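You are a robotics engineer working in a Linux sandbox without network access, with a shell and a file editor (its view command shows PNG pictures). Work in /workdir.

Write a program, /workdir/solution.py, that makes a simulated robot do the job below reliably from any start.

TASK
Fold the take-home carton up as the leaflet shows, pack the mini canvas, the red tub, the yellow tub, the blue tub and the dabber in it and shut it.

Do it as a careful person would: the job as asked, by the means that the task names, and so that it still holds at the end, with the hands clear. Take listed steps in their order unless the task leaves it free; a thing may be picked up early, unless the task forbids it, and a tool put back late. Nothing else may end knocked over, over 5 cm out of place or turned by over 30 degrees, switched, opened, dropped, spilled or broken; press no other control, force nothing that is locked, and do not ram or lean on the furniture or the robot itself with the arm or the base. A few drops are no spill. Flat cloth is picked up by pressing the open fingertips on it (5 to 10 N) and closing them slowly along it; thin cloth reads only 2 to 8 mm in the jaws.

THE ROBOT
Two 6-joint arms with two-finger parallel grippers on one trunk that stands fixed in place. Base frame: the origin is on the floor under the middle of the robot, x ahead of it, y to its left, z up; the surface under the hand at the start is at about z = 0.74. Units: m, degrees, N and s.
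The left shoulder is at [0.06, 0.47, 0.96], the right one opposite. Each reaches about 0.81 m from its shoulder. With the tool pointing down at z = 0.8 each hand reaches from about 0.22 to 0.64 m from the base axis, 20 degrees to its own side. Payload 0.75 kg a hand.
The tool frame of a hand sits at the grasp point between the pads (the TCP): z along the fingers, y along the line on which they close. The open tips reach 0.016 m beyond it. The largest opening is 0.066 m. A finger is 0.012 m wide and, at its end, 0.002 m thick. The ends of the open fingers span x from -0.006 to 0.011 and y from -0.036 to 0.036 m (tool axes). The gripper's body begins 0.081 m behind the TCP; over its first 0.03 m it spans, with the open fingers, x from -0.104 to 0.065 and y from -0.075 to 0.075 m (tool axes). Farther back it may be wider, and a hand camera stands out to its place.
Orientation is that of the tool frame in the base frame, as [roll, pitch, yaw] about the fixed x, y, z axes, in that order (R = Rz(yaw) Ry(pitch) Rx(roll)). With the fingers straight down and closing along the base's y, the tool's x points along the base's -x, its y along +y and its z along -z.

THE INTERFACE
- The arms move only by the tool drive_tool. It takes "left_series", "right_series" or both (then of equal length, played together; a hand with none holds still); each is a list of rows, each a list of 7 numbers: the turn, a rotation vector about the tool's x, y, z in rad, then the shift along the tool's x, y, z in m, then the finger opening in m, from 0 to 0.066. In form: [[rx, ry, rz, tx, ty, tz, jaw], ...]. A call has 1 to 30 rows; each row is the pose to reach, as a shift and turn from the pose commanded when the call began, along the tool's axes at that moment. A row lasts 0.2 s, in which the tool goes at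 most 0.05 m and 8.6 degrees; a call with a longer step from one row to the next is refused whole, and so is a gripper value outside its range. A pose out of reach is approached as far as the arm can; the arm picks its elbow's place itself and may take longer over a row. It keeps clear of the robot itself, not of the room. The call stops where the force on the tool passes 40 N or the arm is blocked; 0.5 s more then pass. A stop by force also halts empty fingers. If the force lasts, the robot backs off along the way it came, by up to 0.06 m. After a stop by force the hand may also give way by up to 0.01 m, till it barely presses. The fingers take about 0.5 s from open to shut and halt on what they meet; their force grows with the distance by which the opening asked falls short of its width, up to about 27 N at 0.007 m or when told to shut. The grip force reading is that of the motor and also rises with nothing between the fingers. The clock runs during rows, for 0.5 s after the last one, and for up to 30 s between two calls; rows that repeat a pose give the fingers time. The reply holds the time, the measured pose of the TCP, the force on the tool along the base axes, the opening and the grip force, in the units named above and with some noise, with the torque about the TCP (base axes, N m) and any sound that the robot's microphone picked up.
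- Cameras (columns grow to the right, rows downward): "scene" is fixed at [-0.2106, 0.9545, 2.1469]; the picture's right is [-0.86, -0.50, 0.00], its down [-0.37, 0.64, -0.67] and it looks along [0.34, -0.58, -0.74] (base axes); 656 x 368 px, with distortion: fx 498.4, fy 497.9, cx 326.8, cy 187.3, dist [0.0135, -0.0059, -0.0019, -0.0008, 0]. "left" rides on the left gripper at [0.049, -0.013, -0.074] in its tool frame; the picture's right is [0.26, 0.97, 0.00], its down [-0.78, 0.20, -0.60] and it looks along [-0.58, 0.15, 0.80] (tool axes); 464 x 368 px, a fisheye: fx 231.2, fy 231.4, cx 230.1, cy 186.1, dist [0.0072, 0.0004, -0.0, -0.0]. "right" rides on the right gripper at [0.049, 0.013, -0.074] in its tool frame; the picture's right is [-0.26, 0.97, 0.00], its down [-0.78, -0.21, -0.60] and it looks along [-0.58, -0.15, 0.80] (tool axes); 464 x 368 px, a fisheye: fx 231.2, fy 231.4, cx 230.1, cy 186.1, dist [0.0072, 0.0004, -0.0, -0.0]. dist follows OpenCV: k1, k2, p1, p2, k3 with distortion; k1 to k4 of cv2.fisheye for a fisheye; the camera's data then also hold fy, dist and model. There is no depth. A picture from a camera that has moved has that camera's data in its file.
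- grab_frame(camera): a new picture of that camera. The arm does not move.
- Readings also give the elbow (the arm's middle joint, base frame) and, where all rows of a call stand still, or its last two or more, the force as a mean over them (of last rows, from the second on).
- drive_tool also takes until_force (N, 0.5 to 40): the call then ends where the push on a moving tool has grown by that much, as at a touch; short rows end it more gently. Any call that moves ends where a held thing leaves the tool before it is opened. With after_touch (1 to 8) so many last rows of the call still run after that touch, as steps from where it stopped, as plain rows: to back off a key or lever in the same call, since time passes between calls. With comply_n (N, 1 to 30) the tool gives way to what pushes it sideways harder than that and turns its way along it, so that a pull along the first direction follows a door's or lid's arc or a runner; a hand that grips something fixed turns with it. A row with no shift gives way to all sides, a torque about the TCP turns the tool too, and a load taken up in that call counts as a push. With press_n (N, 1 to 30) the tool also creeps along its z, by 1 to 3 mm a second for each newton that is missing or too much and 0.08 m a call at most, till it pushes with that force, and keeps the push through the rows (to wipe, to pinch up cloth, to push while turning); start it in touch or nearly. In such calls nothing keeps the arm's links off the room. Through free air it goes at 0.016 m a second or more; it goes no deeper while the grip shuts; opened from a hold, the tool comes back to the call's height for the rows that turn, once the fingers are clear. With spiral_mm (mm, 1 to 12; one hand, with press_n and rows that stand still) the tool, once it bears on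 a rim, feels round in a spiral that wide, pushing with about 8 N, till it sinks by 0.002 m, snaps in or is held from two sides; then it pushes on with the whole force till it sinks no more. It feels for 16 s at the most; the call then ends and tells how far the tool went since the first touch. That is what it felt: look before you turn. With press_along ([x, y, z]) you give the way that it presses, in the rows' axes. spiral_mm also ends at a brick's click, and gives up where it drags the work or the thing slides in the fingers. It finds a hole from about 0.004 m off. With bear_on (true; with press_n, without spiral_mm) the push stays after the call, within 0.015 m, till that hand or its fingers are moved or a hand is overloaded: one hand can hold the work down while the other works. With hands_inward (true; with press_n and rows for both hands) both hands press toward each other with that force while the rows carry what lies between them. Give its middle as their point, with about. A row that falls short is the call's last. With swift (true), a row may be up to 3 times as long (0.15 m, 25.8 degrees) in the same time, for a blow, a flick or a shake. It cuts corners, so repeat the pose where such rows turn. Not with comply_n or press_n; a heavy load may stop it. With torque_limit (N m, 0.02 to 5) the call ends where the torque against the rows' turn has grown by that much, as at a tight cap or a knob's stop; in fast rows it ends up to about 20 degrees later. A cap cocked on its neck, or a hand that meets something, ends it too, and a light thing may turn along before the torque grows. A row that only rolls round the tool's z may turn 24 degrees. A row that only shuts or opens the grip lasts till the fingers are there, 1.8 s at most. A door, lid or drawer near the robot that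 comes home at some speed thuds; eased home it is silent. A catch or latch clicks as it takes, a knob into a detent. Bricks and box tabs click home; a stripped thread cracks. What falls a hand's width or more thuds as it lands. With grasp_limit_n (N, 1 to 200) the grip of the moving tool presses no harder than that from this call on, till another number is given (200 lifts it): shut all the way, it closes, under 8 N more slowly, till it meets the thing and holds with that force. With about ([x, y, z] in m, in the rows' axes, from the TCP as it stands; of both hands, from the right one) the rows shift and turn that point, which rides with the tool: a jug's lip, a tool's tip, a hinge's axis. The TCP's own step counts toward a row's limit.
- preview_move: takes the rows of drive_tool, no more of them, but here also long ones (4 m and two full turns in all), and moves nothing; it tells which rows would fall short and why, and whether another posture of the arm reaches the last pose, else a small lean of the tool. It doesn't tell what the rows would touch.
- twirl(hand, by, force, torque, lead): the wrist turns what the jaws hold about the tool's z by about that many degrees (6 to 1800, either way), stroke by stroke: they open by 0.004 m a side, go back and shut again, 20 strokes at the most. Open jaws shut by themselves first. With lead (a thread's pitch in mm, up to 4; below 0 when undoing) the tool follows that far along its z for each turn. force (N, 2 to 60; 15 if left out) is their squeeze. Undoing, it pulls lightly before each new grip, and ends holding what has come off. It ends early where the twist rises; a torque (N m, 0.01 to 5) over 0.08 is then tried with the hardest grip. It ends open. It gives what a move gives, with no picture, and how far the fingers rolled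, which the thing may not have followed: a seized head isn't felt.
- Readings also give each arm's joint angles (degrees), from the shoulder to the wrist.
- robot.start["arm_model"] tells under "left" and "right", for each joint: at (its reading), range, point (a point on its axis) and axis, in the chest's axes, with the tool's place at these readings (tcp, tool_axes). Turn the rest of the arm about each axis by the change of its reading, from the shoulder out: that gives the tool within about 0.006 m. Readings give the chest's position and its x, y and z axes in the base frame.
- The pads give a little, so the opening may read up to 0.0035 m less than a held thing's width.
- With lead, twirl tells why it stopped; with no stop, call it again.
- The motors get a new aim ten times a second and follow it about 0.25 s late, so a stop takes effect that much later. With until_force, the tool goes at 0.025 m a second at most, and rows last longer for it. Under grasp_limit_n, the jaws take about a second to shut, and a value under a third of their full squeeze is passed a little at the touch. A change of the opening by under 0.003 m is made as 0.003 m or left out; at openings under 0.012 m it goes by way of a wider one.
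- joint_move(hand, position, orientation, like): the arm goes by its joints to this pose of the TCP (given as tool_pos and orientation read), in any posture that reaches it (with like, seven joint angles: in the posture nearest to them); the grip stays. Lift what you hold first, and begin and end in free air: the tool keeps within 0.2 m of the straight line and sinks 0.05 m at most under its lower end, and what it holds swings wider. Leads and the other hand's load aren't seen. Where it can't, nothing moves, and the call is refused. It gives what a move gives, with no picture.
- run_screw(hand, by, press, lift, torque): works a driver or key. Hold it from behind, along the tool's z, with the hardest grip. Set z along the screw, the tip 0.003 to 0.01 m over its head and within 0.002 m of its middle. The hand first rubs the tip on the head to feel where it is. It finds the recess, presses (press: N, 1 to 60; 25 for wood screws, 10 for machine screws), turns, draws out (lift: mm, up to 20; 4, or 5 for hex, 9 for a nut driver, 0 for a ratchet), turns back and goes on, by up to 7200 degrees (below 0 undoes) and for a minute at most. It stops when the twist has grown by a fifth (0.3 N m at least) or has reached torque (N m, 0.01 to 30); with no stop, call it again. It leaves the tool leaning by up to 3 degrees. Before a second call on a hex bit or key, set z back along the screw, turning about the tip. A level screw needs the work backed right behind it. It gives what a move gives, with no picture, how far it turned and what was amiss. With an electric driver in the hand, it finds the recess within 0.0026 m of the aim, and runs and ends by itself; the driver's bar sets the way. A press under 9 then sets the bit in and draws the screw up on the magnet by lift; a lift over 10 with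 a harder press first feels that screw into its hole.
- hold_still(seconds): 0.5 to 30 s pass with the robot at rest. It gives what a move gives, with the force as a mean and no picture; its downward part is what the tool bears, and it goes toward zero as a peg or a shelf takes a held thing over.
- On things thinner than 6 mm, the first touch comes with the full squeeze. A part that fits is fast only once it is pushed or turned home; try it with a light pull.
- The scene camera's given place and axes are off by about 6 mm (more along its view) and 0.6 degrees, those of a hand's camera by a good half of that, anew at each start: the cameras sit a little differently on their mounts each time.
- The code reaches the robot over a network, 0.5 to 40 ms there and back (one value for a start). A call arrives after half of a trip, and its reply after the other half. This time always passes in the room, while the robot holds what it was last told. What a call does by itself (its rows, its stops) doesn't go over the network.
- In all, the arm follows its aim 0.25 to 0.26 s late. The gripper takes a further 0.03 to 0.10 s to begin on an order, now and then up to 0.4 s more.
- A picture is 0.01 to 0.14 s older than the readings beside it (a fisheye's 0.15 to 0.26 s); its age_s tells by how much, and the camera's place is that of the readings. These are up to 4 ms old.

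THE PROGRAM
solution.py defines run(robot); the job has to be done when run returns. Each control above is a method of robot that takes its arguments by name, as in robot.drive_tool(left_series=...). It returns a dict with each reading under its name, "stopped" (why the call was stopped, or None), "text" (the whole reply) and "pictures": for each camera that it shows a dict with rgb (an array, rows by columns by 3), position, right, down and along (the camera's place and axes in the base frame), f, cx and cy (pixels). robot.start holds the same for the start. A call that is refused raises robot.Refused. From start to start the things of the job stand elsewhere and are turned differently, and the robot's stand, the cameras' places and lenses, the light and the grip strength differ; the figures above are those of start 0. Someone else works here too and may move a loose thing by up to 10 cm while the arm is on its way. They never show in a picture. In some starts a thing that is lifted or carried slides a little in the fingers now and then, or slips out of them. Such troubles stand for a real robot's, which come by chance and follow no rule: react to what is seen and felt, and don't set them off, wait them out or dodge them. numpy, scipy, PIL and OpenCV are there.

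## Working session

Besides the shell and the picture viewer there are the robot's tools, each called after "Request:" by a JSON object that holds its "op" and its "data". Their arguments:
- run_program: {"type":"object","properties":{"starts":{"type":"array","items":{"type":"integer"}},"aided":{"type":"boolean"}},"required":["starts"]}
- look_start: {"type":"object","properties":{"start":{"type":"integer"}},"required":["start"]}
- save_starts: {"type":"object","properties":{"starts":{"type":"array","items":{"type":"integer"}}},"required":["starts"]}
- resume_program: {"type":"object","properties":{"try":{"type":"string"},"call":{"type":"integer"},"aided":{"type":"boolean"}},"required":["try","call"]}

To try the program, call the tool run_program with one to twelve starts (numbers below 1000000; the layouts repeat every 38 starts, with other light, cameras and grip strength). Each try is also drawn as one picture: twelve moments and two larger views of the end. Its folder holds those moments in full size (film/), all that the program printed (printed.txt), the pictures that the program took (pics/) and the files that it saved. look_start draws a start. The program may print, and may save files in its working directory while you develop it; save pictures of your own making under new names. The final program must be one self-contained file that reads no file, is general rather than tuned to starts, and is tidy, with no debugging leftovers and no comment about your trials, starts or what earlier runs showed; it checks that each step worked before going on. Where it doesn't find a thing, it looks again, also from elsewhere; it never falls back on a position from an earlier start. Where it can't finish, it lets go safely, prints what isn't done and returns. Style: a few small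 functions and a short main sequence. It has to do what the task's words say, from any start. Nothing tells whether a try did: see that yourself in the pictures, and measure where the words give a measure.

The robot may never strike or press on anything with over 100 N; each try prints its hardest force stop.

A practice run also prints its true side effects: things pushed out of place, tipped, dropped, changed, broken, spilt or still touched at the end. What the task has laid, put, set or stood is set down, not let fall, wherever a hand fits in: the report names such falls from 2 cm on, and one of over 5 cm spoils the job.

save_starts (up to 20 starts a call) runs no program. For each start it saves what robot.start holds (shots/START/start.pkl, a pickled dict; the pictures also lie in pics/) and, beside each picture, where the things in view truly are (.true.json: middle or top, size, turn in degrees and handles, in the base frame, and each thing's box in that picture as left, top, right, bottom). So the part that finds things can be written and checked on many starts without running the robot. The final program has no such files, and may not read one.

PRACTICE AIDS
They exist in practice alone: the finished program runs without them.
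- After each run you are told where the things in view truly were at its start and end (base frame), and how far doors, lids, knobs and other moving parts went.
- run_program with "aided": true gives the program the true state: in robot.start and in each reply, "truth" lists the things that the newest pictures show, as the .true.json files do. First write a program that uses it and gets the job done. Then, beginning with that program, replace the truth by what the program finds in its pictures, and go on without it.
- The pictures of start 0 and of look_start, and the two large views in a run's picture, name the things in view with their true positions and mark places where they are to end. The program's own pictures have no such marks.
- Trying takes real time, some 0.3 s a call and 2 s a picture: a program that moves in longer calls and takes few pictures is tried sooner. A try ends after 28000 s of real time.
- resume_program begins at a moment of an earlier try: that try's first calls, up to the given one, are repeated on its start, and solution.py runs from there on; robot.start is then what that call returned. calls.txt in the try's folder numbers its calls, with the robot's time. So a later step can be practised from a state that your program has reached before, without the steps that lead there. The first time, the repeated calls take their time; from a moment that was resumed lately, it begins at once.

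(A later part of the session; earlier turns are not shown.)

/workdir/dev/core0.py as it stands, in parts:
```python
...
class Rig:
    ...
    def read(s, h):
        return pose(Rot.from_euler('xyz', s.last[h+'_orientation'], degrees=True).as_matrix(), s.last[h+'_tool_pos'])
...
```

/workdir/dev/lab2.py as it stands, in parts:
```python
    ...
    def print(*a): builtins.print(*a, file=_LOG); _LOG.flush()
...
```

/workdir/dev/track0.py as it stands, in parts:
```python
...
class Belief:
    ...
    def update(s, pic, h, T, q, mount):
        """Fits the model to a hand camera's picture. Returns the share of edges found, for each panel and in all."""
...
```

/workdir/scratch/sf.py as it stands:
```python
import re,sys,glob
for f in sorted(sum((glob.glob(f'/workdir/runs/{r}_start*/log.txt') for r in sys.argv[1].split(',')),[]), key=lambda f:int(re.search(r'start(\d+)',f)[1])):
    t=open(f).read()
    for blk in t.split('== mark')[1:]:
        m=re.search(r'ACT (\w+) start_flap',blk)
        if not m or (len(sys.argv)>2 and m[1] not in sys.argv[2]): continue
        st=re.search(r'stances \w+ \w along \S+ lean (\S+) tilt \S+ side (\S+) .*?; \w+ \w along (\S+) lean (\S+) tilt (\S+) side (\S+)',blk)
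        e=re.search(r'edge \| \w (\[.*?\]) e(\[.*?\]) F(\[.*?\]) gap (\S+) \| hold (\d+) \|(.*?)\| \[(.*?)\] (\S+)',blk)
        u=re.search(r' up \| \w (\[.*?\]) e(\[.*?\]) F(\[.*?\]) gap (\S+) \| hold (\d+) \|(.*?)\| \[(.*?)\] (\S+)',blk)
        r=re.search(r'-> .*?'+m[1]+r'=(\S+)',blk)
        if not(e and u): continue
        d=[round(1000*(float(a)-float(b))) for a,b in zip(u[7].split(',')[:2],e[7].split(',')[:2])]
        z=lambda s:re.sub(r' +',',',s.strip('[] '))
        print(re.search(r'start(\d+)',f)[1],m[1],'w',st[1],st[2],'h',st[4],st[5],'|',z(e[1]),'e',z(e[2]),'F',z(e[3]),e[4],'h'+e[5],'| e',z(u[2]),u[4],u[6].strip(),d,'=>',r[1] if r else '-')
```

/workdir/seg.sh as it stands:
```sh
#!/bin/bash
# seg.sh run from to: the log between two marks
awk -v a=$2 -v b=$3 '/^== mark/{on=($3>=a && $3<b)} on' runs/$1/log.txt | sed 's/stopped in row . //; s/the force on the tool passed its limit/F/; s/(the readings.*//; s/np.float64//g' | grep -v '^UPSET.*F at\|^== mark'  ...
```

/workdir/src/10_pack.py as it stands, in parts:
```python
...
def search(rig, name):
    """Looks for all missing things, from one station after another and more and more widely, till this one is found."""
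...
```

```bash
cd /workdir && python3 scratch/sf.py 041 sideL,front,flap,wingL,wingR
```

```text
0 sideL w 0 -1 h 42 0 | -111,-15,1 e -1,-0,-2 F -13,-2,16 60.2/0 h29 | e -2,-3,-8 63.2/3 sideL=36 [0, 0] => 14(14)
2 sideL w 0 -1 h 42 0 | -107,-21,-2 e 2,-5,-5 F -10,-1,6 63.3/4 h29 | e 5,-6,-2 63.0/3 sideL=51 [0, 0] => 21(22)
2 front w 0 -1 h 15 15 | -2,-166,4 e -2,-1,-0 F -7,-13,15 63.0/4 h27 | e -3,4,1 62.5/2 front=32 top=13 inner=12 [0, 0] => 10(11)
2 wingL w 0 1 h -42 15 | -101,250,6 e -4,0,1 F -17,5,19 64.0/7 h28 | e -2,0,-4 63.8/6 wingL=35 [0, 0] => 16(14)
2 wingR w -8 -1 h 15 30 | 95,245,6 e -2,-0,1 F 17,-4,5 63.8/6 h31 | e -38,-14,-12 62.0/0  [0, -1] => -
2 wingR w -16 -1 h 15 30 | 95,244,7 e -1,-1,1 F 14,-1,5 64.0/6 h27 | e -45,-15,-15 62.0/0  [1, 0] => -
2 wingR w -16 1 h 15 42 | 94,247,6 e -2,2,1 F 14,-0,5 64.3/8 h31 | e -50,-17,-18 62.0/0  [0, 0] => -
2 wingR w 0 -1 h 15 42 | 100,253,5 e 3,3,1 F 9,5,14 64.0/6 h27 | e -5,14,-19 64.5/8 wingR=10 [-1, 8] => 4(2)
3 sideL w 0 -1 h 42 -15 | -107,-21,-2 e 2,-5,-6 F -10,-1,4 63.2/4 h28 | e 5,-5,-1 63.2/4 sideL=50 [0, 0] => 21(22)
3 front w 0 -1 h 0 30 | 0,-166,4 e 0,-1,0 F -9,-11,18 62.9/3 h29 | e -8,16,-2 61.8/0  [0, 0] => -
3 front w 0 -1 h 15 15 | -0,-165,3 e -0,0,-0 F -4,-10,13 62.9/4 h27 | e -1,4,-1 62.6/2 front=32 top=13 inner=12 [0, 0] => 11(12)
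5 sideL w -8 1 h 42 -30 | -109,-13,0 e 0,-3,-4 F -13,-3,12 60.9/0 h23 | e 5,-3,-2 63.4/4 sideL=50 [0, 0] => 24(22)
7 sideL w 0 1 h 42 -15 | -110,-17,4 e -1,-2,-0 F -14,-6,15 63.6/5 h26 | e 27,-12,1 62.1/0  [0, 0] => -
7 sideL w -8 1 h 42 -15 | -114,-8,5 e -5,2,0 F -14,-3,13 63.8/4 h25 | e 29,-14,1 62.1/0  [0, 0] => -
7 sideL w 0 -1 h 30 0 | -109,-15,3 e 0,-0,-1 F -15,-4,11 63.8/5 h23 | e 33,-16,-0 62.1/0 sideL=4 [0, 1] => -
7 front w 0 -1 h 15 0 | -1,-165,3 e -1,0,-1 F 1,-8,10 63.2/3 h30 | e -7,10,2 62.1/0  [0, 0] => -
7 front w 0 1 h 0 15 | 0,-166,4 e 0,-1,-0 F -2,-11,13 63.2/3 h30 | e -1,5,3 62.6/1 front=36 top=12 inner=11 [0, 0] => 14(14)
8 sideL w 0 1 h 42 -15 | -107,-20,-1 e 2,-5,-4 F -11,-4,7 63.0/4 h30 | e 5,-5,-0 63.0/4 sideL=51 [0, 0] => 24(22)
8 front w 0 -1 h 15 15 | -0,-165,4 e 0,-0,0 F -1,-11,17 63.3/5 h29 | e -1,3,1 62.5/2 front=32 top=12 inner=11 sideL=76 fearL=65 [0, 0] => 11(11)
8 wingL w 0 -1 h -42 15 | -100,253,0 e -3,3,-4 F -15,4,25 60.5/0 h23 | e 29,19,-8 61.7/0  [0, 0] => -
8 wingL w 8 -1 h -42 15 | -99,249,4 e -3,3,1 F -18,10,30 64.0/7 h21 | e -6,6,-16 63.5/6 wingL=17 [-4, 2] => 4(4)
9 sideL w 0 -1 h 42 0 | -111,-17,0 e -1,-2,-3 F -11,-1,8 63.7/5 h35 | e 16,-4,6 62.1/0  [-1, 0] => -
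9 sideL w -8 -1 h 42 0 | -109,-12,2 e 1,-2,-3 F -17,-3,4 63.7/4 h26 | e 20,-7,7 62.1/0  [0, 0] => -
9 sideL w 0 -1 h 42 0 | -109,-14,5 e -0,1,1 F -15,-2,17 64.3/7 h33 | e 2,1,2 63.7/5 sideL=46 [0, 0] => 19(20)
9 front w 0 -1 h 0 15 | -1,-169,4 e -1,-4,0 F -5,-13,14 63.4/6 h32 | e -6,10,1 62.1/0  [0, 0] => -
9 front w 0 -1 h 0 15 | 2,-168,3 e 2,-2,-0 F -2,-10,14 63.4/4 h30 | e -1,5,1 62.4/1 front=36 top=12 inner=10 [0, 0] => 14(14)
9 wingL w 0 1 h -42 15 | -100,248,7 e -3,-2,2 F -19,7,19 64.3/7 h28 | e 23,10,5 62.1/0  [0, 0] => -
9 wingL w 8 1 h -30 0 | -100,247,6 e -3,2,1 F -20,7,24 64.6/8 h30 | e 27,12,6 62.1/0 wingL=2 [0, 0] => -
9 wingL w 0 1 h -30 0 | -99,249,6 e -2,-1,2 F -19,3,23 64.6/8 h31 | e -1,-1,-4 64.0/6 wingL=38 [0, 0] => 18(15)
9 wingR w -8 -1 h 15 30 | 95,243,7 e -2,-2,2 F 8,2,5 64.0/6 h28 | e -36,-15,-13 62.1/0 wingR=7 [1, 2] => 7(7)
9 flap w 0 1 h -15 15 | -1,339,4 e -1,4,-1 F -6,16,18 63.7/6 h25 | e -1,-7,6 63.4/4 flap=56 [-1, -1] => 25(24)
10 sideL w 0 -1 h 42 -15 | -107,-17,1 e 3,-2,-3 F -11,-2,7 63.1/4 h26 | e 5,-1,0 62.6/2 sideL=50 [0, 0] => 20(22)
10 front w 0 -1 h 15 15 | 0,-166,4 e 0,-1,-0 F -4,-14,18 63.2/4 h27 | e -6,13,2 61.9/0 front=6 [1, 0] => 5(6)
10 wingL w 0 1 h -42 15 | -95,250,6 e 1,-1,1 F -14,1,17 64.0/7 h25 | e -3,-0,-6 63.8/6 wingL=31 [0, 0] => 13(12)
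10 wingR w -8 -1 h 15 30 | 96,245,7 e -0,-1,3 F 7,3,8 63.2/6 h27 | e -36,-13,-14 61.8/0  [1, 2] => -
10 wingR w 0 -1 h 30 15 | 95,251,6 e -1,0,3 F 6,7,8 63.5/6 h31 | e -1,5,-2 63.8/7 wingR=37 [4, 2] => 15(15)
10 flap w 0 1 h -15 15 | -0,335,3 e 0,-1,-0 F -3,15,14 63.4/5 h29 | e -1,-4,3 63.4/5 flap=49 [0, 0] => 22(20)
13 sideL w 0 -1 h 42 -15 | -107,-17,0 e 2,-2,-3 F -11,-5,7 63.3/3 h28 | e 5,-3,-0 63.4/3 sideL=49 [0, 0] => 19(22)
13 wingL w 0 1 h -42 15 | -98,248,6 e -2,-2,2 F -13,0,25 64.0/6 h22 | e 21,16,-4 61.6/0  [0, 1] => -
13 wingL w 8 1 h -30 0 | -101,246,6 e -4,1,1 F -18,5,30 65.1/7 h26 | e 25,16,-2 62.0/0  [0, 0] => -
13 wingL w 16 1 h -30 -15 | -99,245,7 e -2,0,1 F -21,6,34 66.0/8 h30 | e 26,21,-2 62.3/0  [-1, 0] => -
13 wingL w 16 1 h -42 0 | -100,246,6 e -3,1,1 F -16,7,31 65.5/8 h27 | e 22,16,-2 62.1/0  [-1, 0] => -
13 wingL w 0 -1 h -42 15 | -98,250,3 e -1,0,0 F -15,6,26 64.5/6 h26 | e 32,21,-8 62.0/0  [-2, 1] => 5(0)
13 wingL w 8 -1 h -42 15 | -101,246,5 e -4,1,1 F -20,10,30 65.3/8 h23 | e 31,21,-7 62.0/0  [-4, 2] => -
13 wingL w 0 -1 h -42 15 | -98,253,3 e -1,2,0 F -14,4,28 64.5/6 h29 | e 24,19,-7 62.0/0  [0, 0] => -
13 wingL w 8 -1 h -42 15 | -98,245,5 e -1,-0,2 F -15,4,26 64.4/5 h27 | e 31,21,-9 62.0/0  [-1, 0] => -
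13 wingL w 0 1 h -42 15 | -99,253,4 e -3,3,1 F -21,12,30 65.3/8 h29 | e 32,23,-9 62.0/0  [0, 0] => -
13 wingL w 8 1 h -42 15 | -101,244,5 e -5,-1,1 F -18,10,29 64.5/6 h26 | e 27,18,-6 62.0/0  [-3, 2] => -
13 wingL w 0 1 h -42 15 | -99,250,4 e -3,0,1 F -18,4,27 64.7/7 h27 | e 22,17,-5 62.1/0  [0, 0] => -
14 sideL w 0 -1 h 42 -15 | -113,-13,4 e -4,2,1 F -12,0,13 63.2/5 h33 | e 18,-5,4 61.5/0  [-1, 0] => -
14 sideL w 0 1 h 42 -15 | -111,-18,4 e -2,-2,1 F -16,-5,19 63.2/6 h29 | e 17,-6,5 61.5/0  [2, 0] => -
14 sideL w 0 1 h 42 -15 | -110,-17,5 e -1,-2,1 F -18,-7,24 63.6/6 h30 | e 3,-2,1 62.9/4 sideL=47 [0, 1] => 20(20)
14 front w 0 -1 h 0 15 | -0,-169,2 e 0,-3,-1 F -4,-12,27 63.2/4 h32 | e -1,-3,-5 62.9/3 front=28 top=13 inner=12 [0, -1] => 9(9)
14 wingL w 0 -1 h -42 15 | -101,250,4 e -4,0,0 F -16,5,26 63.2/6 h25 | e 26,17,-8 61.5/0  [-1, 1] => -
14 wingL w 8 -1 h -42 15 | -101,246,4 e -4,1,1 F -16,4,32 63.6/7 h28 | e 29,20,-7 61.5/0  [0, 0] => -
14 wingL w 0 1 h -30 0 | -100,252,4 e -2,2,2 F -24,11,29 63.9/8 h27 | e 28,22,-7 61.5/0  [0, 0] => -
14 wingL w 8 1 h -30 -15 | -101,245,5 e -3,0,1 F -14,3,28 63.2/6 h30 | e 23,16,-5 61.5/0  [0, 0] => -
14 wingL w 0 1 h -30 0 | -101,250,5 e -4,-0,2 F -16,5,30 63.6/6 h28 | e 25,19,-6 61.5/0  [-1, 0] => -
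14 wingL w 16 1 h -42 0 | -100,246,6 e -3,1,2 F -16,3,34 64.9/10 h27 | e 17,17,-2 61.9/0  [-1, 2] => -
14 wingL w 0 -1 h -42 15 | -97,252,4 e 1,2,2 F -16,7,29 63.6/6 h26 | e 31,20,-9 61.9/0  [-1, 1] => -
14 wingL w 8 1 h -42 15 | -101,245,4 e -4,0,2 F -16,4,29 64.3/7 h23 | e 30,20,-8 61.9/0  [-2, 1] => -
14 wingL w 8 -1 h -42 15 | -100,246,4 e -3,1,1 F -18,11,31 63.9/6 h27 | e 26,18,-8 61.9/0  [-1, 1] => -
14 wingL w 0 1 h -42 15 | -101,252,4 e -3,2,2 F -19,9,32 64.3/7 h27 | e 24,19,-7 61.9/0  [0, 1] => -
14 wingL w 0 1 h -42 15 | -98,252,4 e -1,2,2 F -19,6,30 64.3/7 h22 | e 22,18,-5 61.9/0  [-1, 1] => -
14 wingL w 0 1 h -42 15 | -100,253,5 e -3,2,2 F -15,3,31 63.9/6 h23 | e 19,15,-5 61.9/0  [0, 0] => -
16 sideL w 0 -1 h 42 0 | -107,-17,1 e 2,-2,-3 F -12,-3,6 63.6/4 h29 | e 6,-2,1 63.6/4 sideL=51 [0, 0] => 23(22)
16 front w 0 -1 h 0 30 | -1,-169,4 e -0,-3,1 F -2,-9,19 63.2/3 h30 | e -2,3,-0 63.2/3 front=32 top=13 inner=12 [0, 0] => 12(12)
```

```bash
cd /workdir && W=200 ./seg.sh 041_start2 306 410
```

```text
ACT front crease_lip 3.9
 stances front r along 0 lean -8 tilt 26 side -1 score 3.9;
 see 308 r 0.72 0.72x297 
 #313 grip | r [-5 -126  37] e[0 2 1] F[-5 -2 4] gap 2.7/14 | front=49 top=10 inner=2 fearL=77 sideR=76 fearR=76 | [0.406, -0.088, 0.742] -4.0 0
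 #314 down | r [-4 -143  8] e[1 0 -0] F[-1 -0 8] gap 5.0/14 | front=7 top=41 inner=5 | [0.407, -0.088, 0.742] -4.0 0
 #315 bend | r [-2 -144  7] e[3 -2 -1] F[-8 -7 7] gap 3.5/12 | front=2 top=101 inner=8 | [0.41, -0.09, 0.742] -4.0 0
 see 320 lr 0.91 0.92x79 0.91x285 top+8 inner-8
  -> 320 t=410 [ 0.408 -0.093] -4 front=15(16) top=64(57) inner=-7(1)
ACT front roll_front 10.3
 stances front r along 0 lean -8 tilt 0 side -1 score 11.3; front l along 0 lean 0 tilt 30 side -1 score 10.3;
 see 323 rl 0.82 0.81x275 0.82x446 inner-4
 see 327 r 0.83 0.83x277 
   !! 331 (right hand): the arm was blocked (hand on something outside); 
UPSET 331 (right hand): the arm was blocked (hand on something outside); the commanded pose is now the measured one
 see 338 lr 0.82 0.93x161 0.82x382 top+14 inner-14
  -> 338 t=430 [ 0.426 -0.086] -2 top=40(26) inner=-14(0)
ACT front crease_lip 13.2
 stances front r along 0 lean 0 tilt 26 side -1 score 13.2;
 see 340 r 0.71 0.71x141 top+17 inner-13
 #345 grip | r [ 1 -139  8] e[1 2 -2] F[-2 -1 3] gap 5.3/13 | front=11 top=54 inner=1 | [0.428, -0.082, 0.742] -2.0 0
 #346 down | r [ 1 -140  5] e[1 2 -3] F[1 1 6] gap 5.5/15 | front=7 | [0.428, -0.082, 0.742] -2.0 0
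 #347 bend | r [-3 -144  3] e[-3 -1 -4] F[-8 -8 10] gap 3.0/12 | front=0 top=107 inner=6 | [0.428, -0.083, 0.742] -4.0 0
 see 352 lr 0.91 0.93x85 0.91x251 top+7 inner-7
  -> 352 t=454 [ 0.424 -0.083] -3 top=67(61) inner=-6(1)
ACT front roll_front 9.5
 stances front r along 0 lean 0 tilt 0 side -1 score 11.1; front l along 0 lean 0 tilt 30 side -1 score 9.5;
 see 355 rl 0.77 0.73x225 0.77x397 inner-6
 see 357 r 0.75 0.75x242 inner-4
 #361 wall | r [ 3 -124  25] e[3 4 2] F[-1 -5 -3] gap 0.0/25 | hold 24 | front=51 top=60 inner=1 | [0.433, -0.087, 0.741] -2.0 0
 #362 wall | r [-1 -106  34] e[-1 -1 -3] F[-1 -7 -0] gap 0.0/26 | hold 29 | front=80 top=57 fearL=89 fearR=91 | [0.433, -0.088, 0.741] -3.0 0
 #363 wall | r [-1 -100  36] e[-1 -1 -3] F[-0 -6 -6] gap 0.0/26 | hold 22 | front=90 top=52 fearL=102 fearR=103 | [0.433, -0.088, 0.741] -3.0 0
 see 366 r 0.54 0.54x111 front+8 top+10
 see 366 r 0.54 0.54x109 front+8 top+10
 #369 over | r [-1 -124  50] e[-1 2 1] F[-6 -3 4] gap 56.8/0 | hold 26 | front=56 top=67 fearL=79 fearR=78 | [0.433, -0.089, 0.741] -3.0 0
 #370 over | r [-0 -96 48] e[-0 2 -0] F[-5 -4 4] gap 48.0/1 | hold 18 | front=74 top=73 fearL=91 fearR=93 | [0.433, -0.089, 0.741] -3.0 0
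 #371 over | r [-0 -92 48] e[-0 -5 -2] F[-3 -4 -1] gap 40.8/2 | hold 19 | front=78 top=76 inner=4 fearL=98 fearR=101 | [0.434, -0.089, 0.741] -3.0 0
 #372 over | r [1 -87 49] e[1 -1 2] F[-2 -2 3] gap 32.0/1 | hold 18 | front=90 sideL=82 fearL=114 fearR=117 | [0.434, -0.089, 0.741] -3.0 0
 #373 over | r [1 -82 47] e[1 2 0] F[3 -9 12] gap 35.5/2 | hold 21 | front=93 top=74 fearL=121 fearR=122 | [0.434, -0.089, 0.741] -3.0 0
 #374 over | r [-4 -83 48] e[-3 1 -2] F[3 -12  6] gap 45.2/3 | hold 24 | top=62 inner=2 fearL=112 fearR=114 | [0.434, -0.089, 0.741] -3.0 0
 #375 over | r [-3 -83 47] e[-3 1 -1] F[-1 -11 -2] gap 39.5/2 | hold 20 | top=68 inner=4 fearL=109 fearR=110 | [0.434, -0.089, 0.741] -3.0 0
 #376 over | r [-1 -83 50] e[-1 1 5] F[-11 -12 22] gap 29.5/8 | hold 18 | top=72 inner=13 sideL=85 | [0.434, -0.089, 0.741] -3.0 0
   !! 377 (right hand): F at 44 N ; 
 see 384 lr 0.92 0.95x155 0.92x340 top-22 inner+19 fearL-4 wingL+4
WRONG 384 {'top': -22}
  -> 384 t=493 [ 0.437 -0.088] -2 front=55(52) top=61(61) inner=20(1)
ACT front roll_front 6.5
 stances front r along 0 lean -18 tilt 0 side -1 score 10.3; front l along 0 lean 15 tilt 15 side 1 score 6.5;
 see 387 rl 0.73 0.60x135 0.73x359 inner+16 fearL-4
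 see 389 r 0.56 0.56x134 inner+16 fearL-4
 see 389 r 0.57 0.57x134 inner+17 fearL-4
 #392 over | r [-4 -113  48] e[0 7 5] F[-6 -3 4] gap 61.0/0 | hold 24 | front=60 inner=2 sideL=81 fearL=83 sideR=78 fearR=81 | [0.44, -0.093, 0.741] -2.0 0
 #393 over | r [-4 -101  46] e[1 -3 -0] F[-5 -2 1] gap 44.2/2 | hold 23 | front=66 top=88 inner=5 fearL=92 fearR=96 | [0.44, -0.093, 0.741] -2.0 0
 #394 over | r [-3 -94 48] e[2 -6 -1] F[-5 -4 1] gap 36.0/2 | hold 22 | front=73 fearL=103 sideR=81 fearR=107 | [0.44, -0.093, 0.741] -2.0 0
 #395 over | r [-3 -88 47] e[2 -1 -0] F[-3 -2 0] gap 32.5/6 | hold 22 | front=82 sideL=86 fearL=115 sideR=85 fearR=120 | [0.44, -0.093, 0.741] -2.0 0
 #396 over | r [-3 -82 53] e[2 2 4] F[2 -15 13] gap 37.0/2 | hold 26 | front=92 top=63 inner=2 fearR=106 | [0.441, -0.093, 0.741] -2.0 0
 #397 over | r [-2 -83 48] e[2 2 1] F[-1 -10  3] gap 32.8/1 | hold 23 | top=75 inner=8 fearL=106 | [0.441, -0.093, 0.741] -2.0 0
 #398 over | r [-2 -84 47] e[2 -2 9] F[-9 -11 23] gap 30.7/0 | hold 22 | top=89 inner=13 sideL=92 sideR=92 fearR=104 | [0.441, -0.093, 0.741] -2.0 0
 see 406 lr 0.90 0.94x152 0.90x339 front+4 top-22 inner+19 fearL-5 wingL+4
WRONG 406 {'top': -22}
  -> 406 t=523 [ 0.438 -0.094] -2 inner=20(1) sideL=83(82) fearR=80(80)
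ACT front roll_front 6.7
 stances front r along 0 lean 8 tilt 0 side -1 score 10.2; front l along 0 lean 0 tilt 30 side 1 score 6.7;
 see 409 rl 0.68 0.62x111 0.68x311 inner+17 fearL-5
 see 411 r 0.61 0.61x118 front+4 inner+16 fearL-5
 see 411 r 0.60 0.60x117 front+4 inner+16 fearL-5
 #414 over | r [ 1 -111  43] e[-4 7 2] F[-4 -3 5] gap 59.7/0 | hold 18 | front=59 top=76 inner=3 sideL=81 fearL=83 fearR=81 | [0.445, -0.1, 0.741] -2.0 0
 #415 over | r [ 1 -100  44] e[-3 -3 -2] F[-5 -1 -1] gap 43.5/1 | hold 19 | front=68 top=88 inner=5 fearL=96 fearR=99 | [0.445, -0.1, 0.741] -2.0 0
 #416 over | r [4 -91 45] e[-1 -4 -3] F[-5 -3 -1] gap 34.8/1 | hold 19 | front=75 sideL=83 fearL=106 fearR=110 | [0.445, -0.1, 0.741] -2.0 0
 #417 over | r [5 -88 46] e[-0 -2 -1] F[-2 -2 -1] gap 32.3/4 | hold 19 | front=80 sideL=86 fearL=113 fearR=117 | [0.445, -0.1, 0.741] -2.0 0
 #418 over | r [4 -78 52] e[-1 6 4] F[2 -11  9] gap 40.5/2 | hold 23 | front=94 top=62 inner=2 sideL=79 fearL=118 fearR=133 | [0.445, -0.1, 0.741] -2.0 0
 #419 over | r [4 -81 49] e[-1 3 2] F[-4 -10  3] gap 31.8/0 | hold 18 | top=71 inner=4 sideL=82 fearL=116 fearR=115 | [0.445, -0.1, 0.741] -2.0 0
 see 427 lr 0.91 0.95x151 0.91x331 front+4 top-22 inner+19 fearL-6 wingL+4
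WRONG 427 {'top': -22}
  -> 427 t=552 [ 0.443 -0.089] -2 inner=20(1) fearL=76(82) wingL=4(0)
```

```bash
cd /workdir && W=200 ./seg.sh 041_start9 359 409; cat src/03_model.py | head -50; cat scratch/looks.py
```

```text
ACT front roll_front 10.5
 stances front r along 0 lean -8 tilt 0 side -1 score 11.1; front l along 0 lean 0 tilt 30 side -1 score 10.5;
 see 362 rl 0.84 0.84x261 0.84x429 
 see 367 r 0.86 0.86x256 
 #371 wall | r [-5 -124  28] e[0 4 4] F[-2 -3 -6] gap 0.0/22 | hold 29 | front=47 top=50 inner=-0 | [0.419, -0.048, 0.741] -3.0 0
 #372 wall | r [-5 -106  39] e[0 -1 1] F[-4 -6 -0] gap 0.0/22 | hold 29 | front=74 fearL=85 fearR=84 | [0.419, -0.048, 0.741] -3.0 0
 #373 wall | r [-3 -99 39] e[2 0 0] F[-6 -9 3] gap 0.0/22 | hold 30 | front=85 fearL=93 fearR=94 | [0.419, -0.048, 0.741] -3.0 0
 see 376 r 0.68 0.68x137 
 #379 over | r [-5 -127  57] e[1 4 3] F[-6 -5 4] gap 52.8/0 | hold 25 | front=55 top=61 fearL=78 fearR=76 | [0.419, -0.049, 0.741] -3.0 0
 #380 over | r [-5 -99 53] e[0 1 -1] F[-6 -5 5] gap 44.8/0 | hold 27 | front=69 top=72 inner=2 fearL=83 fearR=86 | [0.419, -0.049, 0.741] -3.0 0
 #381 over | r [-3 -90 51] e[2 -2 -2] F[-7 -7 6] gap 43.8/0 | hold 28 | front=82 top=62 fearL=95 fearR=98 | [0.419, -0.049, 0.741] -3.0 0
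 #382 over | r [-2 -88 51] e[3 -1 4] F[-2 -2 4] gap 32.3/2 | hold 26 | front=88 top=74 inner=4 fearL=107 sideR=80 fearR=112 | [0.419, -0.049, 0.741] -3.0 0
 #383 over | r [-2 -84 47] e[3 1 -0] F[4 -10 13] gap 32.6/4 | hold 28 | front=92 top=77 fearL=112 sideR=84 fearR=118 | [0.419, -0.049, 0.741] -3.0 0
 #384 over | r [-7 -84 49] e[-2 1 -2] F[4 -10  5] gap 44.8/3 | hold 31 | top=59 inner=2 fearL=110 sideR=82 fearR=102 | [0.419, -0.049, 0.741] -3.0 0
 #385 over | r [-7 -83 46] e[-2 1 -2] F[1 -10 -3] gap 39.4/2 | hold 29 | top=72 inner=4 fearL=107 sideR=85 fearR=104 | [0.419, -0.049, 0.741] -3.0 0
 #386 over | r [-6 -84 50] e[-1 1 5] F[-8 -11 18] gap 28.5/4 | hold 25 | inner=17 fearL=104 | [0.419, -0.049, 0.741] -3.0 0
 #387 over | r [-3 -85 25] e[2 -2 1] F[-5 -4 5] gap 32.0/2 | hold 25 | top=99 inner=45 fearL=92 sideR=91 fearR=92 | [0.419, -0.049, 0.741] -3.0 0
 #388 over | r [-5 -83  5] e[-0 -1 0] F[0 -2 15] gap 29.8/3 | hold 26 | inner=56 | [0.419, -0.049, 0.741] -3.0 0
 #389 over | r [-5 -83  5] e[-0 -1 1] F[2 -1 17] gap 29.8/2 | hold 26 | fearL=90 fearR=90 | [0.419, -0.049, 0.741] -3.0 0
 #390 pinch | r [-5 -86  5] e[-0 4 2] F[7 8 -1] gap 23.0/24 | hold 26 | front=89 top=91 inner=71 | [0.419, -0.049, 0.741] -3.0 0
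 #391 jaw 12.9 | r [-5 -89  5] e[-0 -1 2] F[-4 -6 4] gap 18.2/24 | hold 26 | top=79 inner=89 sideR=88 | [0.419, -0.049, 0.741] -3.0 0
 #392 jaw 9.8 | r [-5 -92  5] e[-0 -1 2] F[3 3 3] gap 12.2/17 | hold 25 | top=70 inner=105 | [0.419, -0.049, 0.741] -3.0 0
 #393 jaw 6.7 | r [-5 -94  5] e[-0 -1 2] F[5 4 4] gap 8.6/9 | hold 26 | top=72 inner=108 | [0.419, -0.049, 0.741] -3.0 0
 #394 jaw 9.0 | r [-5 -94  5] e[0 -1 2] F[-3 -2 0] gap 8.6/14 | hold 26 | top=79 inner=102 | [0.42, -0.049, 0.741] -3.0 0
 #395 jaw 5.8 | r [-5 -94  5] e[0 -1 2] F[1 1 1] gap 8.3/22 | hold 26 | | [0.42, -0.049, 0.741] -3.0 0
   !! 396 heard: click, click
 #396 jaw 9.0 | r [-4 -94  5] e[1 -1 2] F[2 2 -0] gap 9.9/3 | hold 25 | top=80 inner=99 | [0.42, -0.05, 0.741] -3.0 0
 #397 up | r [-3 -94 88] e[2 -1 -0] F[-1 -1 -5] gap 65.6/0 | hold 25 | | [0.42, -0.05, 0.741] -3.0 0
 see 398 r 0.68 0.68x63 top+4 inner-8 fearR+5
 see 409 lr 0.73 0.79x170 0.73x334 front-9 inner+7
  -> 409 t=531 [ 0.421 -0.049] -3 front=80(89) top=92(94) inner=92(85) sideL=89(90) fearL=90(90) sideR=88(nan) fearR=90(90)
DONE 0 531
# ---------------------------------------------------------------- The carton's build
# Its frame lies under the middle of the base, with y toward the lid. L and R are its left and right as seen from the front
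# wall; fear and bear are the front and back ears.

CARD = 0.0028
SPAN = dict(side=48.5, front=48.2, top=6.8, inner=44.6, back=48., lid=183.2, wing=40.6, flap=38.7)
SLOTS = [np.array([(k * 33, -92.1), (k * 69.5, -92.1), (k * 69.5, -87.3), (k * 33, -87.3)][::-k]) / 1000 for k in (-1, 1)]


def cut_blank():
    """For each panel its parent, a point on its crease, the crease's axis and its outline on the flat blank."""
    middle = dict(base=(None, 0, 1, [(91.5, -96.5), (91.5, 96.5)]),
                  front=('base', -96.5, -1, [(93.6, -144.7), (93.6, -96.5)]),
                  top=('front', -144.7, -1, [(89.7, -151.5), (90, -144.7)]),
                  inner=('top', -151.5, -1, [(32.5, -196.1), (35, -199), (66, -199), (68.5, -196.1), (86.6, -196.1), (89.7, -151.5)]),
                  back=('base', 96.5, 1, [(92, 96.5), (92, 144.5)]),
                  lid=('back', 144.5, 1, [(86.7, 144.5), (86.7, 327.7)]),
                  flap=('lid', 327.7, 1, [(81.5, 327.7), (69.5, 366.4)]))
    right = dict(side=('base', (91.5, 0), (0, -1), [(91.5, -93.3), (140, -93.3), (140, 93.3), (91.5, 93.3)]),
                 fear=('side', (0, -93.3), (-1, 0), [(95.3, -152), (128, -152), (138.1, -133), (138.1, -93.3), (95.3, -93.3)]),
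                 bear=('side', (0, 93.3), (1, 0), [(95.3, 93.3), (138.1, 93.3), (138.1, 128), (128, 147.1), (95.3, 147.1)]),
                 wing=('lid', (86.7, 0), (0, -1), [(86.7, 149.2), (97, 152.4), (107, 160.6), (117, 173.6), (127.3, 193), (127.3, 304.5), (86.7, 320.2)]))
    panels = {name: (parent, (0, y), (sense, 0), half + [(-u, v) for u, v in half[::-1]]) for name, (parent, y, sense, half) in middle.items()}
    for (end, k), (name, (parent, point, axis, outline)) in itertools.product((('L', -1), ('R', 1)), right.items()):
        panels[name + end] = parent + end * (parent in right), (k * point[0], point[1]), (axis[0], k * axis[1]), [(k * u, v) for u, v in outline][::k]
    return {name: (parent, np.array([*point, 500 * CARD]) / 1000, np.array([*axis, 0.]), np.array(outline) / 1000)
            for name, (parent, point, axis, outline) in panels.items()}


PANELS = cut_blank()
NAMES = list(PANELS)
HINGES = NAMES[1:]


def lineage(name):
    return [] if name == 'base' else lineage(PANELS[name][0]) + [name]


def fold(angles):
    """Each panel's pose in the carton's frame at these crease angles."""
    frames = {'base': np.eye(4)}
    for name in HINGES:
        parent, point, axis, _ = PANELS[name]
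        R = rot(axis, angles.get(name, 0.))
        frames[name] = frames[parent] @ pose(R, point - R @ point)
    return frames


def hull(outline):
    """Outward normals and distances of the lines that bound an outline."""
exec(open('/workdir/scratch/nw.py').read())
run=sys.argv[1]; ns=[int(a) for a in sys.argv[2:]]; ims=[]
for e in rd(run):
    if e['n'] in ns:
        vs=[mkview(p) for p in e['pics']]
        best=max((revive(Belief,b).seeing(vs) for b in e['beliefs']),key=lambda b:b.score)
        for v in vs:
            B=best.fitted(v); ims.append(overlay(v,B,f"{e['n']} {v.hand} {B.share:.2f}"))
sheet(ims,3)
```

```bash
cd /workdir && cat > scratch/rl.py <<'E'
import re,sys,glob
for f in sorted(sum((glob.glob(f'/workdir/runs/{r}_start*/log.txt') for r in sys.argv[1].split(',')),[]), key=lambda f:int(re.search(r'start(\d+)',f)[1])):
    t=open(f).read(); S={}; k=0
    for blk in t.split('== mark')[1:]:
        out=[]
        for l in blk.split('\n'):
            if l.startswith(' #'):
                S.update({a:int(b) for a,b in re.findall(r'(\w+)=(-?\d+)',l)})
                if ' over ' in l:
                    F=re.search(r'F\[(.*?)\]',l)[1].split()
                    g=lambda n:S.get(n,0)
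                    out.append(f"{g('front')}+{g('top')}+{g('inner')} s{g('sideL')},{g('sideR')} e{g('fearL')},{g('fearR')} F{F[2]}")
        if len(out)>=3:
            k+=1
            if k<=int(sys.argv[2]): print(re.search(r'start(\d+)',f)[1],'OK ' if 'click' in blk else 'BAD',' | '.join(out[:10]))
E
python3 scratch/rl.py 041 3
```

```text
2 BAD 56+67+1 s77,76 e79,78 F4 | 74+73+1 s77,76 e91,93 F4 | 78+76+4 s77,76 e98,101 F-1 | 90+76+4 s82,76 e114,117 F3 | 93+74+4 s82,76 e121,122 F12 | 93+62+2 s82,76 e112,114 F6 | 93+68+4 s82,76 e109,110 F-2 | 93+72+13 s85,76 e109,110 F22
2 BAD 60+72+2 s81,78 e83,81 F4 | 66+88+5 s81,78 e92,96 F1 | 73+88+5 s81,81 e103,107 F1 | 82+88+5 s86,85 e115,120 F0 | 92+63+2 s86,85 e115,106 F13 | 92+75+8 s86,85 e106,106 F3 | 92+89+13 s92,92 e106,104 F23
2 BAD 59+76+3 s81,92 e83,81 F5 | 68+88+5 s81,92 e96,99 F-1 | 75+88+5 s83,92 e106,110 F-1 | 80+88+5 s86,92 e113,117 F-1 | 94+62+2 s79,92 e118,133 F9 | 94+71+4 s82,92 e116,115 F3
3 BAD 28+31+0 s77,75 e77,76 F-5 | 54+47+2 s77,75 e77,76 F3 | 54+47+-3 s77,75 e77,76 F11 | 20+104+4 s77,75 e77,76 F2 | 24+77+2 s73,75 e77,76 F4 | 15+65+2 s73,75 e77,76 F3 | 12+52+0 s73,75 e77,76 F-5 | 12+52+0 s73,75 e77,76 F-2 | 12+52+0 s73,75 e77,76 F2 | 12+52+0 s73,75 e77,76 F3
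3 BAD 55+65+0 s73,75 e78,76 F3 | 70+72+0 s73,75 e87,88 F4 | 81+63+0 s73,75 e96,97 F6 | 86+77+3 s81,75 e108,111 F5 | 93+77+3 s83,75 e119,120 F9 | 93+64+3 s83,75 e115,116 F4 | 93+72+3 s83,75 e111,111 F-1 | 93+72+6 s83,75 e111,111 F5
3 BAD 55+66+1 s82,75 e82,80 F3 | 68+75+1 s82,75 e84,84 F3 | 80+70+1 s82,75 e92,96 F-5 | 87+76+1 s83,75 e104,108 F2 | 92+69+1 s83,75 e118,111 F11 | 92+64+1 s83,75 e118,119 F6 | 92+67+1 s82,75 e116,119 F-1 | 92+72+4 s82,75 e116,115 F9
7 BAD 56+58+7 s76,73 e78,76 F5 | 72+64+7 s76,73 e86,88 F6 | 84+58+7 s76,73 e99,101 F5 | 92+65+9 s80,73 e112,115 F3 | 93+67+9 s80,82 e119,119 F12 | 93+55+8 s80,82 e106,107 F5 | 93+57+14 s80,82 e104,104 F1 | 93+47+44 s80,82 e104,104 F21
7 BAD 58+62+21 s80,82 e81,80 F4 | 70+70+24 s80,82 e96,100 F-0 | 79+70+24 s80,82 e107,111 F0 | 86+68+24 s84,82 e116,121 F3 | 102+52+18 s72,82 e148,147 F9 | 102+49+18 s70,82 e142,142 F-1 | 102+51+16 s72,82 e146,146 F30
7 BAD 69+62+20 s72,82 e88,89 F6 | 77+64+23 s75,82 e103,104 F-0 | 88+64+23 s79,82 e118,119 F-1 | 98+52+19 s74,82 e133,144 F7 | 102+52+19 s71,82 e145,144 F4 | 102+52+17 s71,82 e145,144 F17
8 BAD 25+55+-1 s76,75 e76,75 F7 | 22+115+-2 s76,75 e78,79 F14 | 67+103+-2 s76,78 e120,121 F13 | 69+105+-6 s76,80 e122,123 F20 | 89+93+-6 s76,87 e133,133 F21 | 89+93+-6 s76,87 e133,133 F25 | 89+92+-6 s76,87 e133,133 F16
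8 BAD 59+79+3 s80,87 e82,81 F5 | 66+91+5 s80,87 e98,100 F2 | 74+94+5 s85,87 e111,113 F5 | 91+80+5 s85,87 e114,113 F6
8 OK  57+80+3 s80,87 e82,81 F5 | 67+91+5 s80,87 e98,100 F0 | 73+91+5 s84,87 e108,109 F1 | 82+91+5 s88,87 e120,122 F-2 | 91+67+2 s88,87 e106,106 F9 | 91+80+8 s88,87 e102,102 F1 | 91+92+14 s92,87 e102,102 F19 | 91+99+56 s92,87 e92,92 F10 | 91+99+56 s92,87 e92,92 F12
9 OK  55+61+0 s78,74 e78,76 F4 | 69+72+2 s78,74 e83,86 F5 | 82+62+2 s78,74 e95,98 F6 | 88+74+4 s78,80 e107,112 F4 | 92+77+4 s78,84 e112,118 F13 | 92+59+2 s78,82 e110,102 F5 | 92+72+4 s78,85 e107,104 F-3 | 92+72+17 s78,85 e104,104 F18 | 92+99+45 s78,91 e92,92 F5 | 92+99+56 s78,91 e92,92 F15
10 OK  56+64+1 s77,74 e79,77 F5 | 70+73+1 s77,74 e85,88 F3 | 74+77+4 s77,74 e94,98 F-4 | 85+77+4 s80,74 e109,113 F2 | 94+71+4 s80,74 e120,120 F12 | 94+60+2 s80,74 e105,106 F2 | 94+60+5 s80,74 e105,106 F-2 | 90+93+8 s91,74 e101,102 F9 | 90+88+25 s91,74 e101,100 F30 | 90+98+55 s91,74 e91,91 F5
13 BAD 12+19+0 s76,75 e75,75 F-5 | 12+19+0 s76,75 e75,75 F-1 | 12+19+0 s76,75 e75,75 F3 | 12+19+0 s76,75 e75,75 F-5 | 12+19+0 s76,75 e75,75 F3 | 12+19+0 s76,75 e75,75 F3 | 12+19+0 s76,75 e75,75 F-5 | 12+19+0 s76,75 e75,75 F-5 | 12+19+0 s76,75 e75,75 F2 | 12+19+0 s76,75 e75,75 F2
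13 BAD 64+37+1 s76,75 e81,80 F-5 | 81+43+1 s76,75 e87,87 F3 | 87+43+1 s76,75 e95,96 F3 | 90+70+7 s82,75 e108,111 F6 | 92+70+7 s84,75 e113,116 F15 | 92+57+5 s84,75 e113,114 F7 | 92+69+5 s84,75 e110,110 F0 | 92+69+12 s84,75 e110,110 F13
13 OK  62+35+7 s84,77 e83,81 F1 | 81+44+7 s84,77 e87,87 F3 | 86+41+7 s84,77 e89,92 F1 | 87+62+16 s84,81 e94,102 F4 | 91+66+13 s84,83 e99,107 F10 | 91+52+9 s84,83 e112,107 F5 | 91+65+9 s84,83 e112,105 F-4 | 91+67+18 s84,83 e105,105 F7 | 91+98+48 s84,90 e91,91 F6 | 91+98+56 s84,90 e91,91 F6
14 OK  53+64+0 s76,74 e77,75 F5 | 70+73+2 s76,74 e86,88 F4 | 84+64+2 s76,74 e99,101 F6 | 88+75+2 s82,74 e110,114 F3 | 92+78+4 s85,74 e114,119 F11 | 92+63+2 s85,74 e114,104 F6 | 92+66+8 s85,74 e107,102 F-2 | 92+89+13 s91,74 e100,102 F14 | 92+99+51 s91,74 e92,92 F6 | 92+99+56 s91,74 e92,92 F8
16 BAD 30+27+2 s77,73 e75,75 F-5 | 57+41+0 s77,73 e79,77 F-2 | 71+24+-5 s77,73 e84,83 F7 | 26+96+1 s77,73 e75,75 F6
16 BAD 29+33+-5 s77,73 e75,75 F-5 | 57+48+-5 s77,73 e79,77 F-0 | 62+46+-10 s77,73 e81,79 F7 | 24+101+-3 s77,73 e75,75 F4 | 92+91+-3 s77,88 e160,163 F23 | 92+91+-3 s77,88 e160,163 F23 | 92+91+-3 s77,88 e160,163 F16 | 92+91+-3 s77,88 e158,163 F16
```

```bash
cd /workdir && W=200 ./seg.sh 041_start0 351 500; echo; W=200 ./seg.sh 041_start1 227 500; ls runs/041_start0 runs/041_start0/film runs/041_start0/pics | head -60; sed -n 395,420p runs/041_start0/calls.txt | cut -c1-200
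```

```text
ACT fearR fold_ear 7.0
 stances sideR r along -93 lean 8 tilt -8 side 1 score 11.5; sideR l along 56 lean -30 tilt 12 side -1 score 7.0;
 see 354 rl 0.78 0.73x150 0.78x281 inner+5 bearL-5 mm+19
 see 357 r 0.73 0.73x154 inner+5 bearL-5 mm+19
 #360 fearR | r [90 -119  16] e[-2 4 -9] F[13 2 -4] gap 45.2/0 | hold 20 | bearL=-8 sideR=60 fearR=2 | [0.374, -0.146, 0.741] 11.0 0
 #361 fearR | r [81 -68 22] e[-2 -1 -4] F[-9 -5 2] gap 36.0/1 | hold 22 | sideR=82 | [0.373, -0.145, 0.741] 10.0 0
 see 367 lr 0.88 0.89x200 0.88x390 inner+6 bearL-5 mm+18
  -> 367 t=431 [ 0.389 -0.14 ] 11 inner=6(-0) sideR=72(71)
ACT fearR fold_ear 7.6
 stances sideR r along -93 lean 18 tilt -8 side 1 score 10.7; sideR l along 75 lean -42 tilt 0 side -1 score 7.6;
 see 370 rl 0.80 0.76x153 0.80x343 inner+6 bearL-5 mm+16
 see 372 r 0.71 0.71x144 inner+6 mm+17
 #375 fearR | r [90 -123  15] e[-5 -2 -12] F[12 2 -4] gap 47.0/0 | hold 14 | sideR=41 fearR=-2 | [0.367, -0.147, 0.741] 4.0 0
 #376 fearR | r [84 -67 25] e[-2 1 -4] F[-11 -4  2] gap 36.0/0 | hold 15 | sideR=55 | [0.367, -0.147, 0.741] 4.0 0
 see 382 lr 0.80 0.86x231 0.80x421 inner+5 bearL-5 mm+19
  -> 382 t=451 [ 0.384 -0.141] 5 sideR=58(55)
ACT sideR lay 10.4
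 stances sideR r along -45 lean 8 tilt -10 side 1 score 10.4; sideR l along 60 lean -30 tilt 0 side -1 score 12.2;
 see 385 rl 0.86 0.80x142 0.86x270 mm+19
 see 387 r 0.81 0.81x150 mm+19
 #390 lay | r [108 -43 41] e[4 -3 7] F[13 3 6] gap 0.0/21 | hold 20 | sideL=82 sideR=74 | [0.368, -0.155, 0.741] 3.0 0
 #391 lay | r [66 -40 29] e[-2 -1 -3] F[13 4 1] gap 0.0/21 | hold 19 | sideR=135 | [0.368, -0.156, 0.741] 2.0 0
 #392 lay | r [64 -41 26] e[6 -1 4] F[10 1 12] gap 0.0/21 | hold 20 | sideR=140 fearR=-10 bearR=-10 | [0.367, -0.156, 0.741] 2.0 0
 see 398 lr 0.56 0.56x319 0.39x158 sideL-9 sideR-33 fearR-9 bearR-9 mm+14
WRONG 398 {'sideR': -33}
  -> 398 t=474 [ 0.384 -0.149] 2 sideL=73(82) bearL=-7(-8) sideR=96(96) fearR=-13(-4) bearR=-13(-4)
 here -0.9; (-1,0,0) 9.1
MOVE carry [ 0.365 -0.07 ] 6
 stances sideR r along 20 lean 8 tilt 0 side 1 score 14.4;
 see 400 r 0.29 0.29x154 inner+4 sideL-9 sideR-17 fearR-9 bearR-9 mm+67 yaw+5
 see 400 r 0.27 0.27x166 inner+4 sideL-9 sideR-17 fearR-9 bearR-9 mm+67 yaw+5
UPSET 400 the carton does not look as expected
 see 407 lr 0.21 0.28x32 0.19x205 inner+4 back+76 sideL-9 sideR+62 fearR-9 bearR-9 mm+82 yaw+193
 see 410 lr 0.31 0.00x0 0.31x228 inner+4 sideL-8 sideR+31 fearR-9 bearR-9 mm+54 yaw-31
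   !! 411 heard: thud, thud
 see 413 lr 0.18 0.00x0 0.18x136 mm+473 yaw-54
 see 416 lr 0.41 0.00x9 0.41x105 mm+471 yaw-76
GAVEUP the carton can't be made out

 here -1.4; (0,1,1) -1.5 (-1,1,1) 3.8 (-2,1,1) 4.3
MOVE slide [ 0.35 -0.09] 15
 stances front r along 95 lean -15 tilt 0 side -1 score 5.5; back l along -104 lean 30 tilt -12 side -1 score 0.3;
 see 230 rl 0.85 0.84x92 0.85x209 mm+10
   !! 235 left hand out of reach: row 2 (row 2: the arm would meet the robot's body; short by 0.009 m and 0.0 degrees)
UPSET 235 a pose was out of reach
GAVEUP the carton can't be made out
runs/041_start0:
calls.txt
film
film.png
log.pkl
log.txt
pics
printed.txt
solution.py
states.pkl

runs/041_start0/film:
00_0s.png
01_26s.png
02_52s.png
03_80s.png
04_112s.png
05_141s.png
06_176s.png
07_218s.png
08_289s.png
09_358s.png
10_444s.png
11_498s.png

runs/041_start0/pics:
000_left.json
000_left.png
000_right.json
000_right.png
000_scene.json
000_scene.png
002_left.json
002_left.png
003_right.json
003_right.png
005_left.json
005_left.png
006_right.json
006_right.png
009_right.json
009_right.png
010_left.json
010_left.png
019_left.json
019_left.png
020_right.json
020_right.png
023_right.json
023_right.png
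024_left.json
024_left.png
028_right.json
028_right.png
032_right.json
032_right.png
045_left.json
045_left.png
046_right.json
046_right.png
395 472.2 s drive_tool
396 474.1 s drive_tool
397 474.3 s grab_frame
398 474.4 s grab_frame
399 480.9 s drive_tool
400 481.2 s grab_frame
401 482.9 s drive_tool
402 484.4 s drive_tool
403 485.1 s joint_move
404 485.9 s joint_move
405 487.7 s drive_tool
406 488.0 s grab_frame
407 488.0 s grab_frame
408 490.1 s drive_tool
409 490.4 s grab_frame
410 490.5 s grab_frame
411 492.7 s drive_tool
412 492.9 s grab_frame
413 493.0 s grab_frame
414 495.4 s drive_tool
415 495.7 s grab_frame
416 495.8 s grab_frame
417 497.6 s drive_tool
418 497.6 s grab_frame
```

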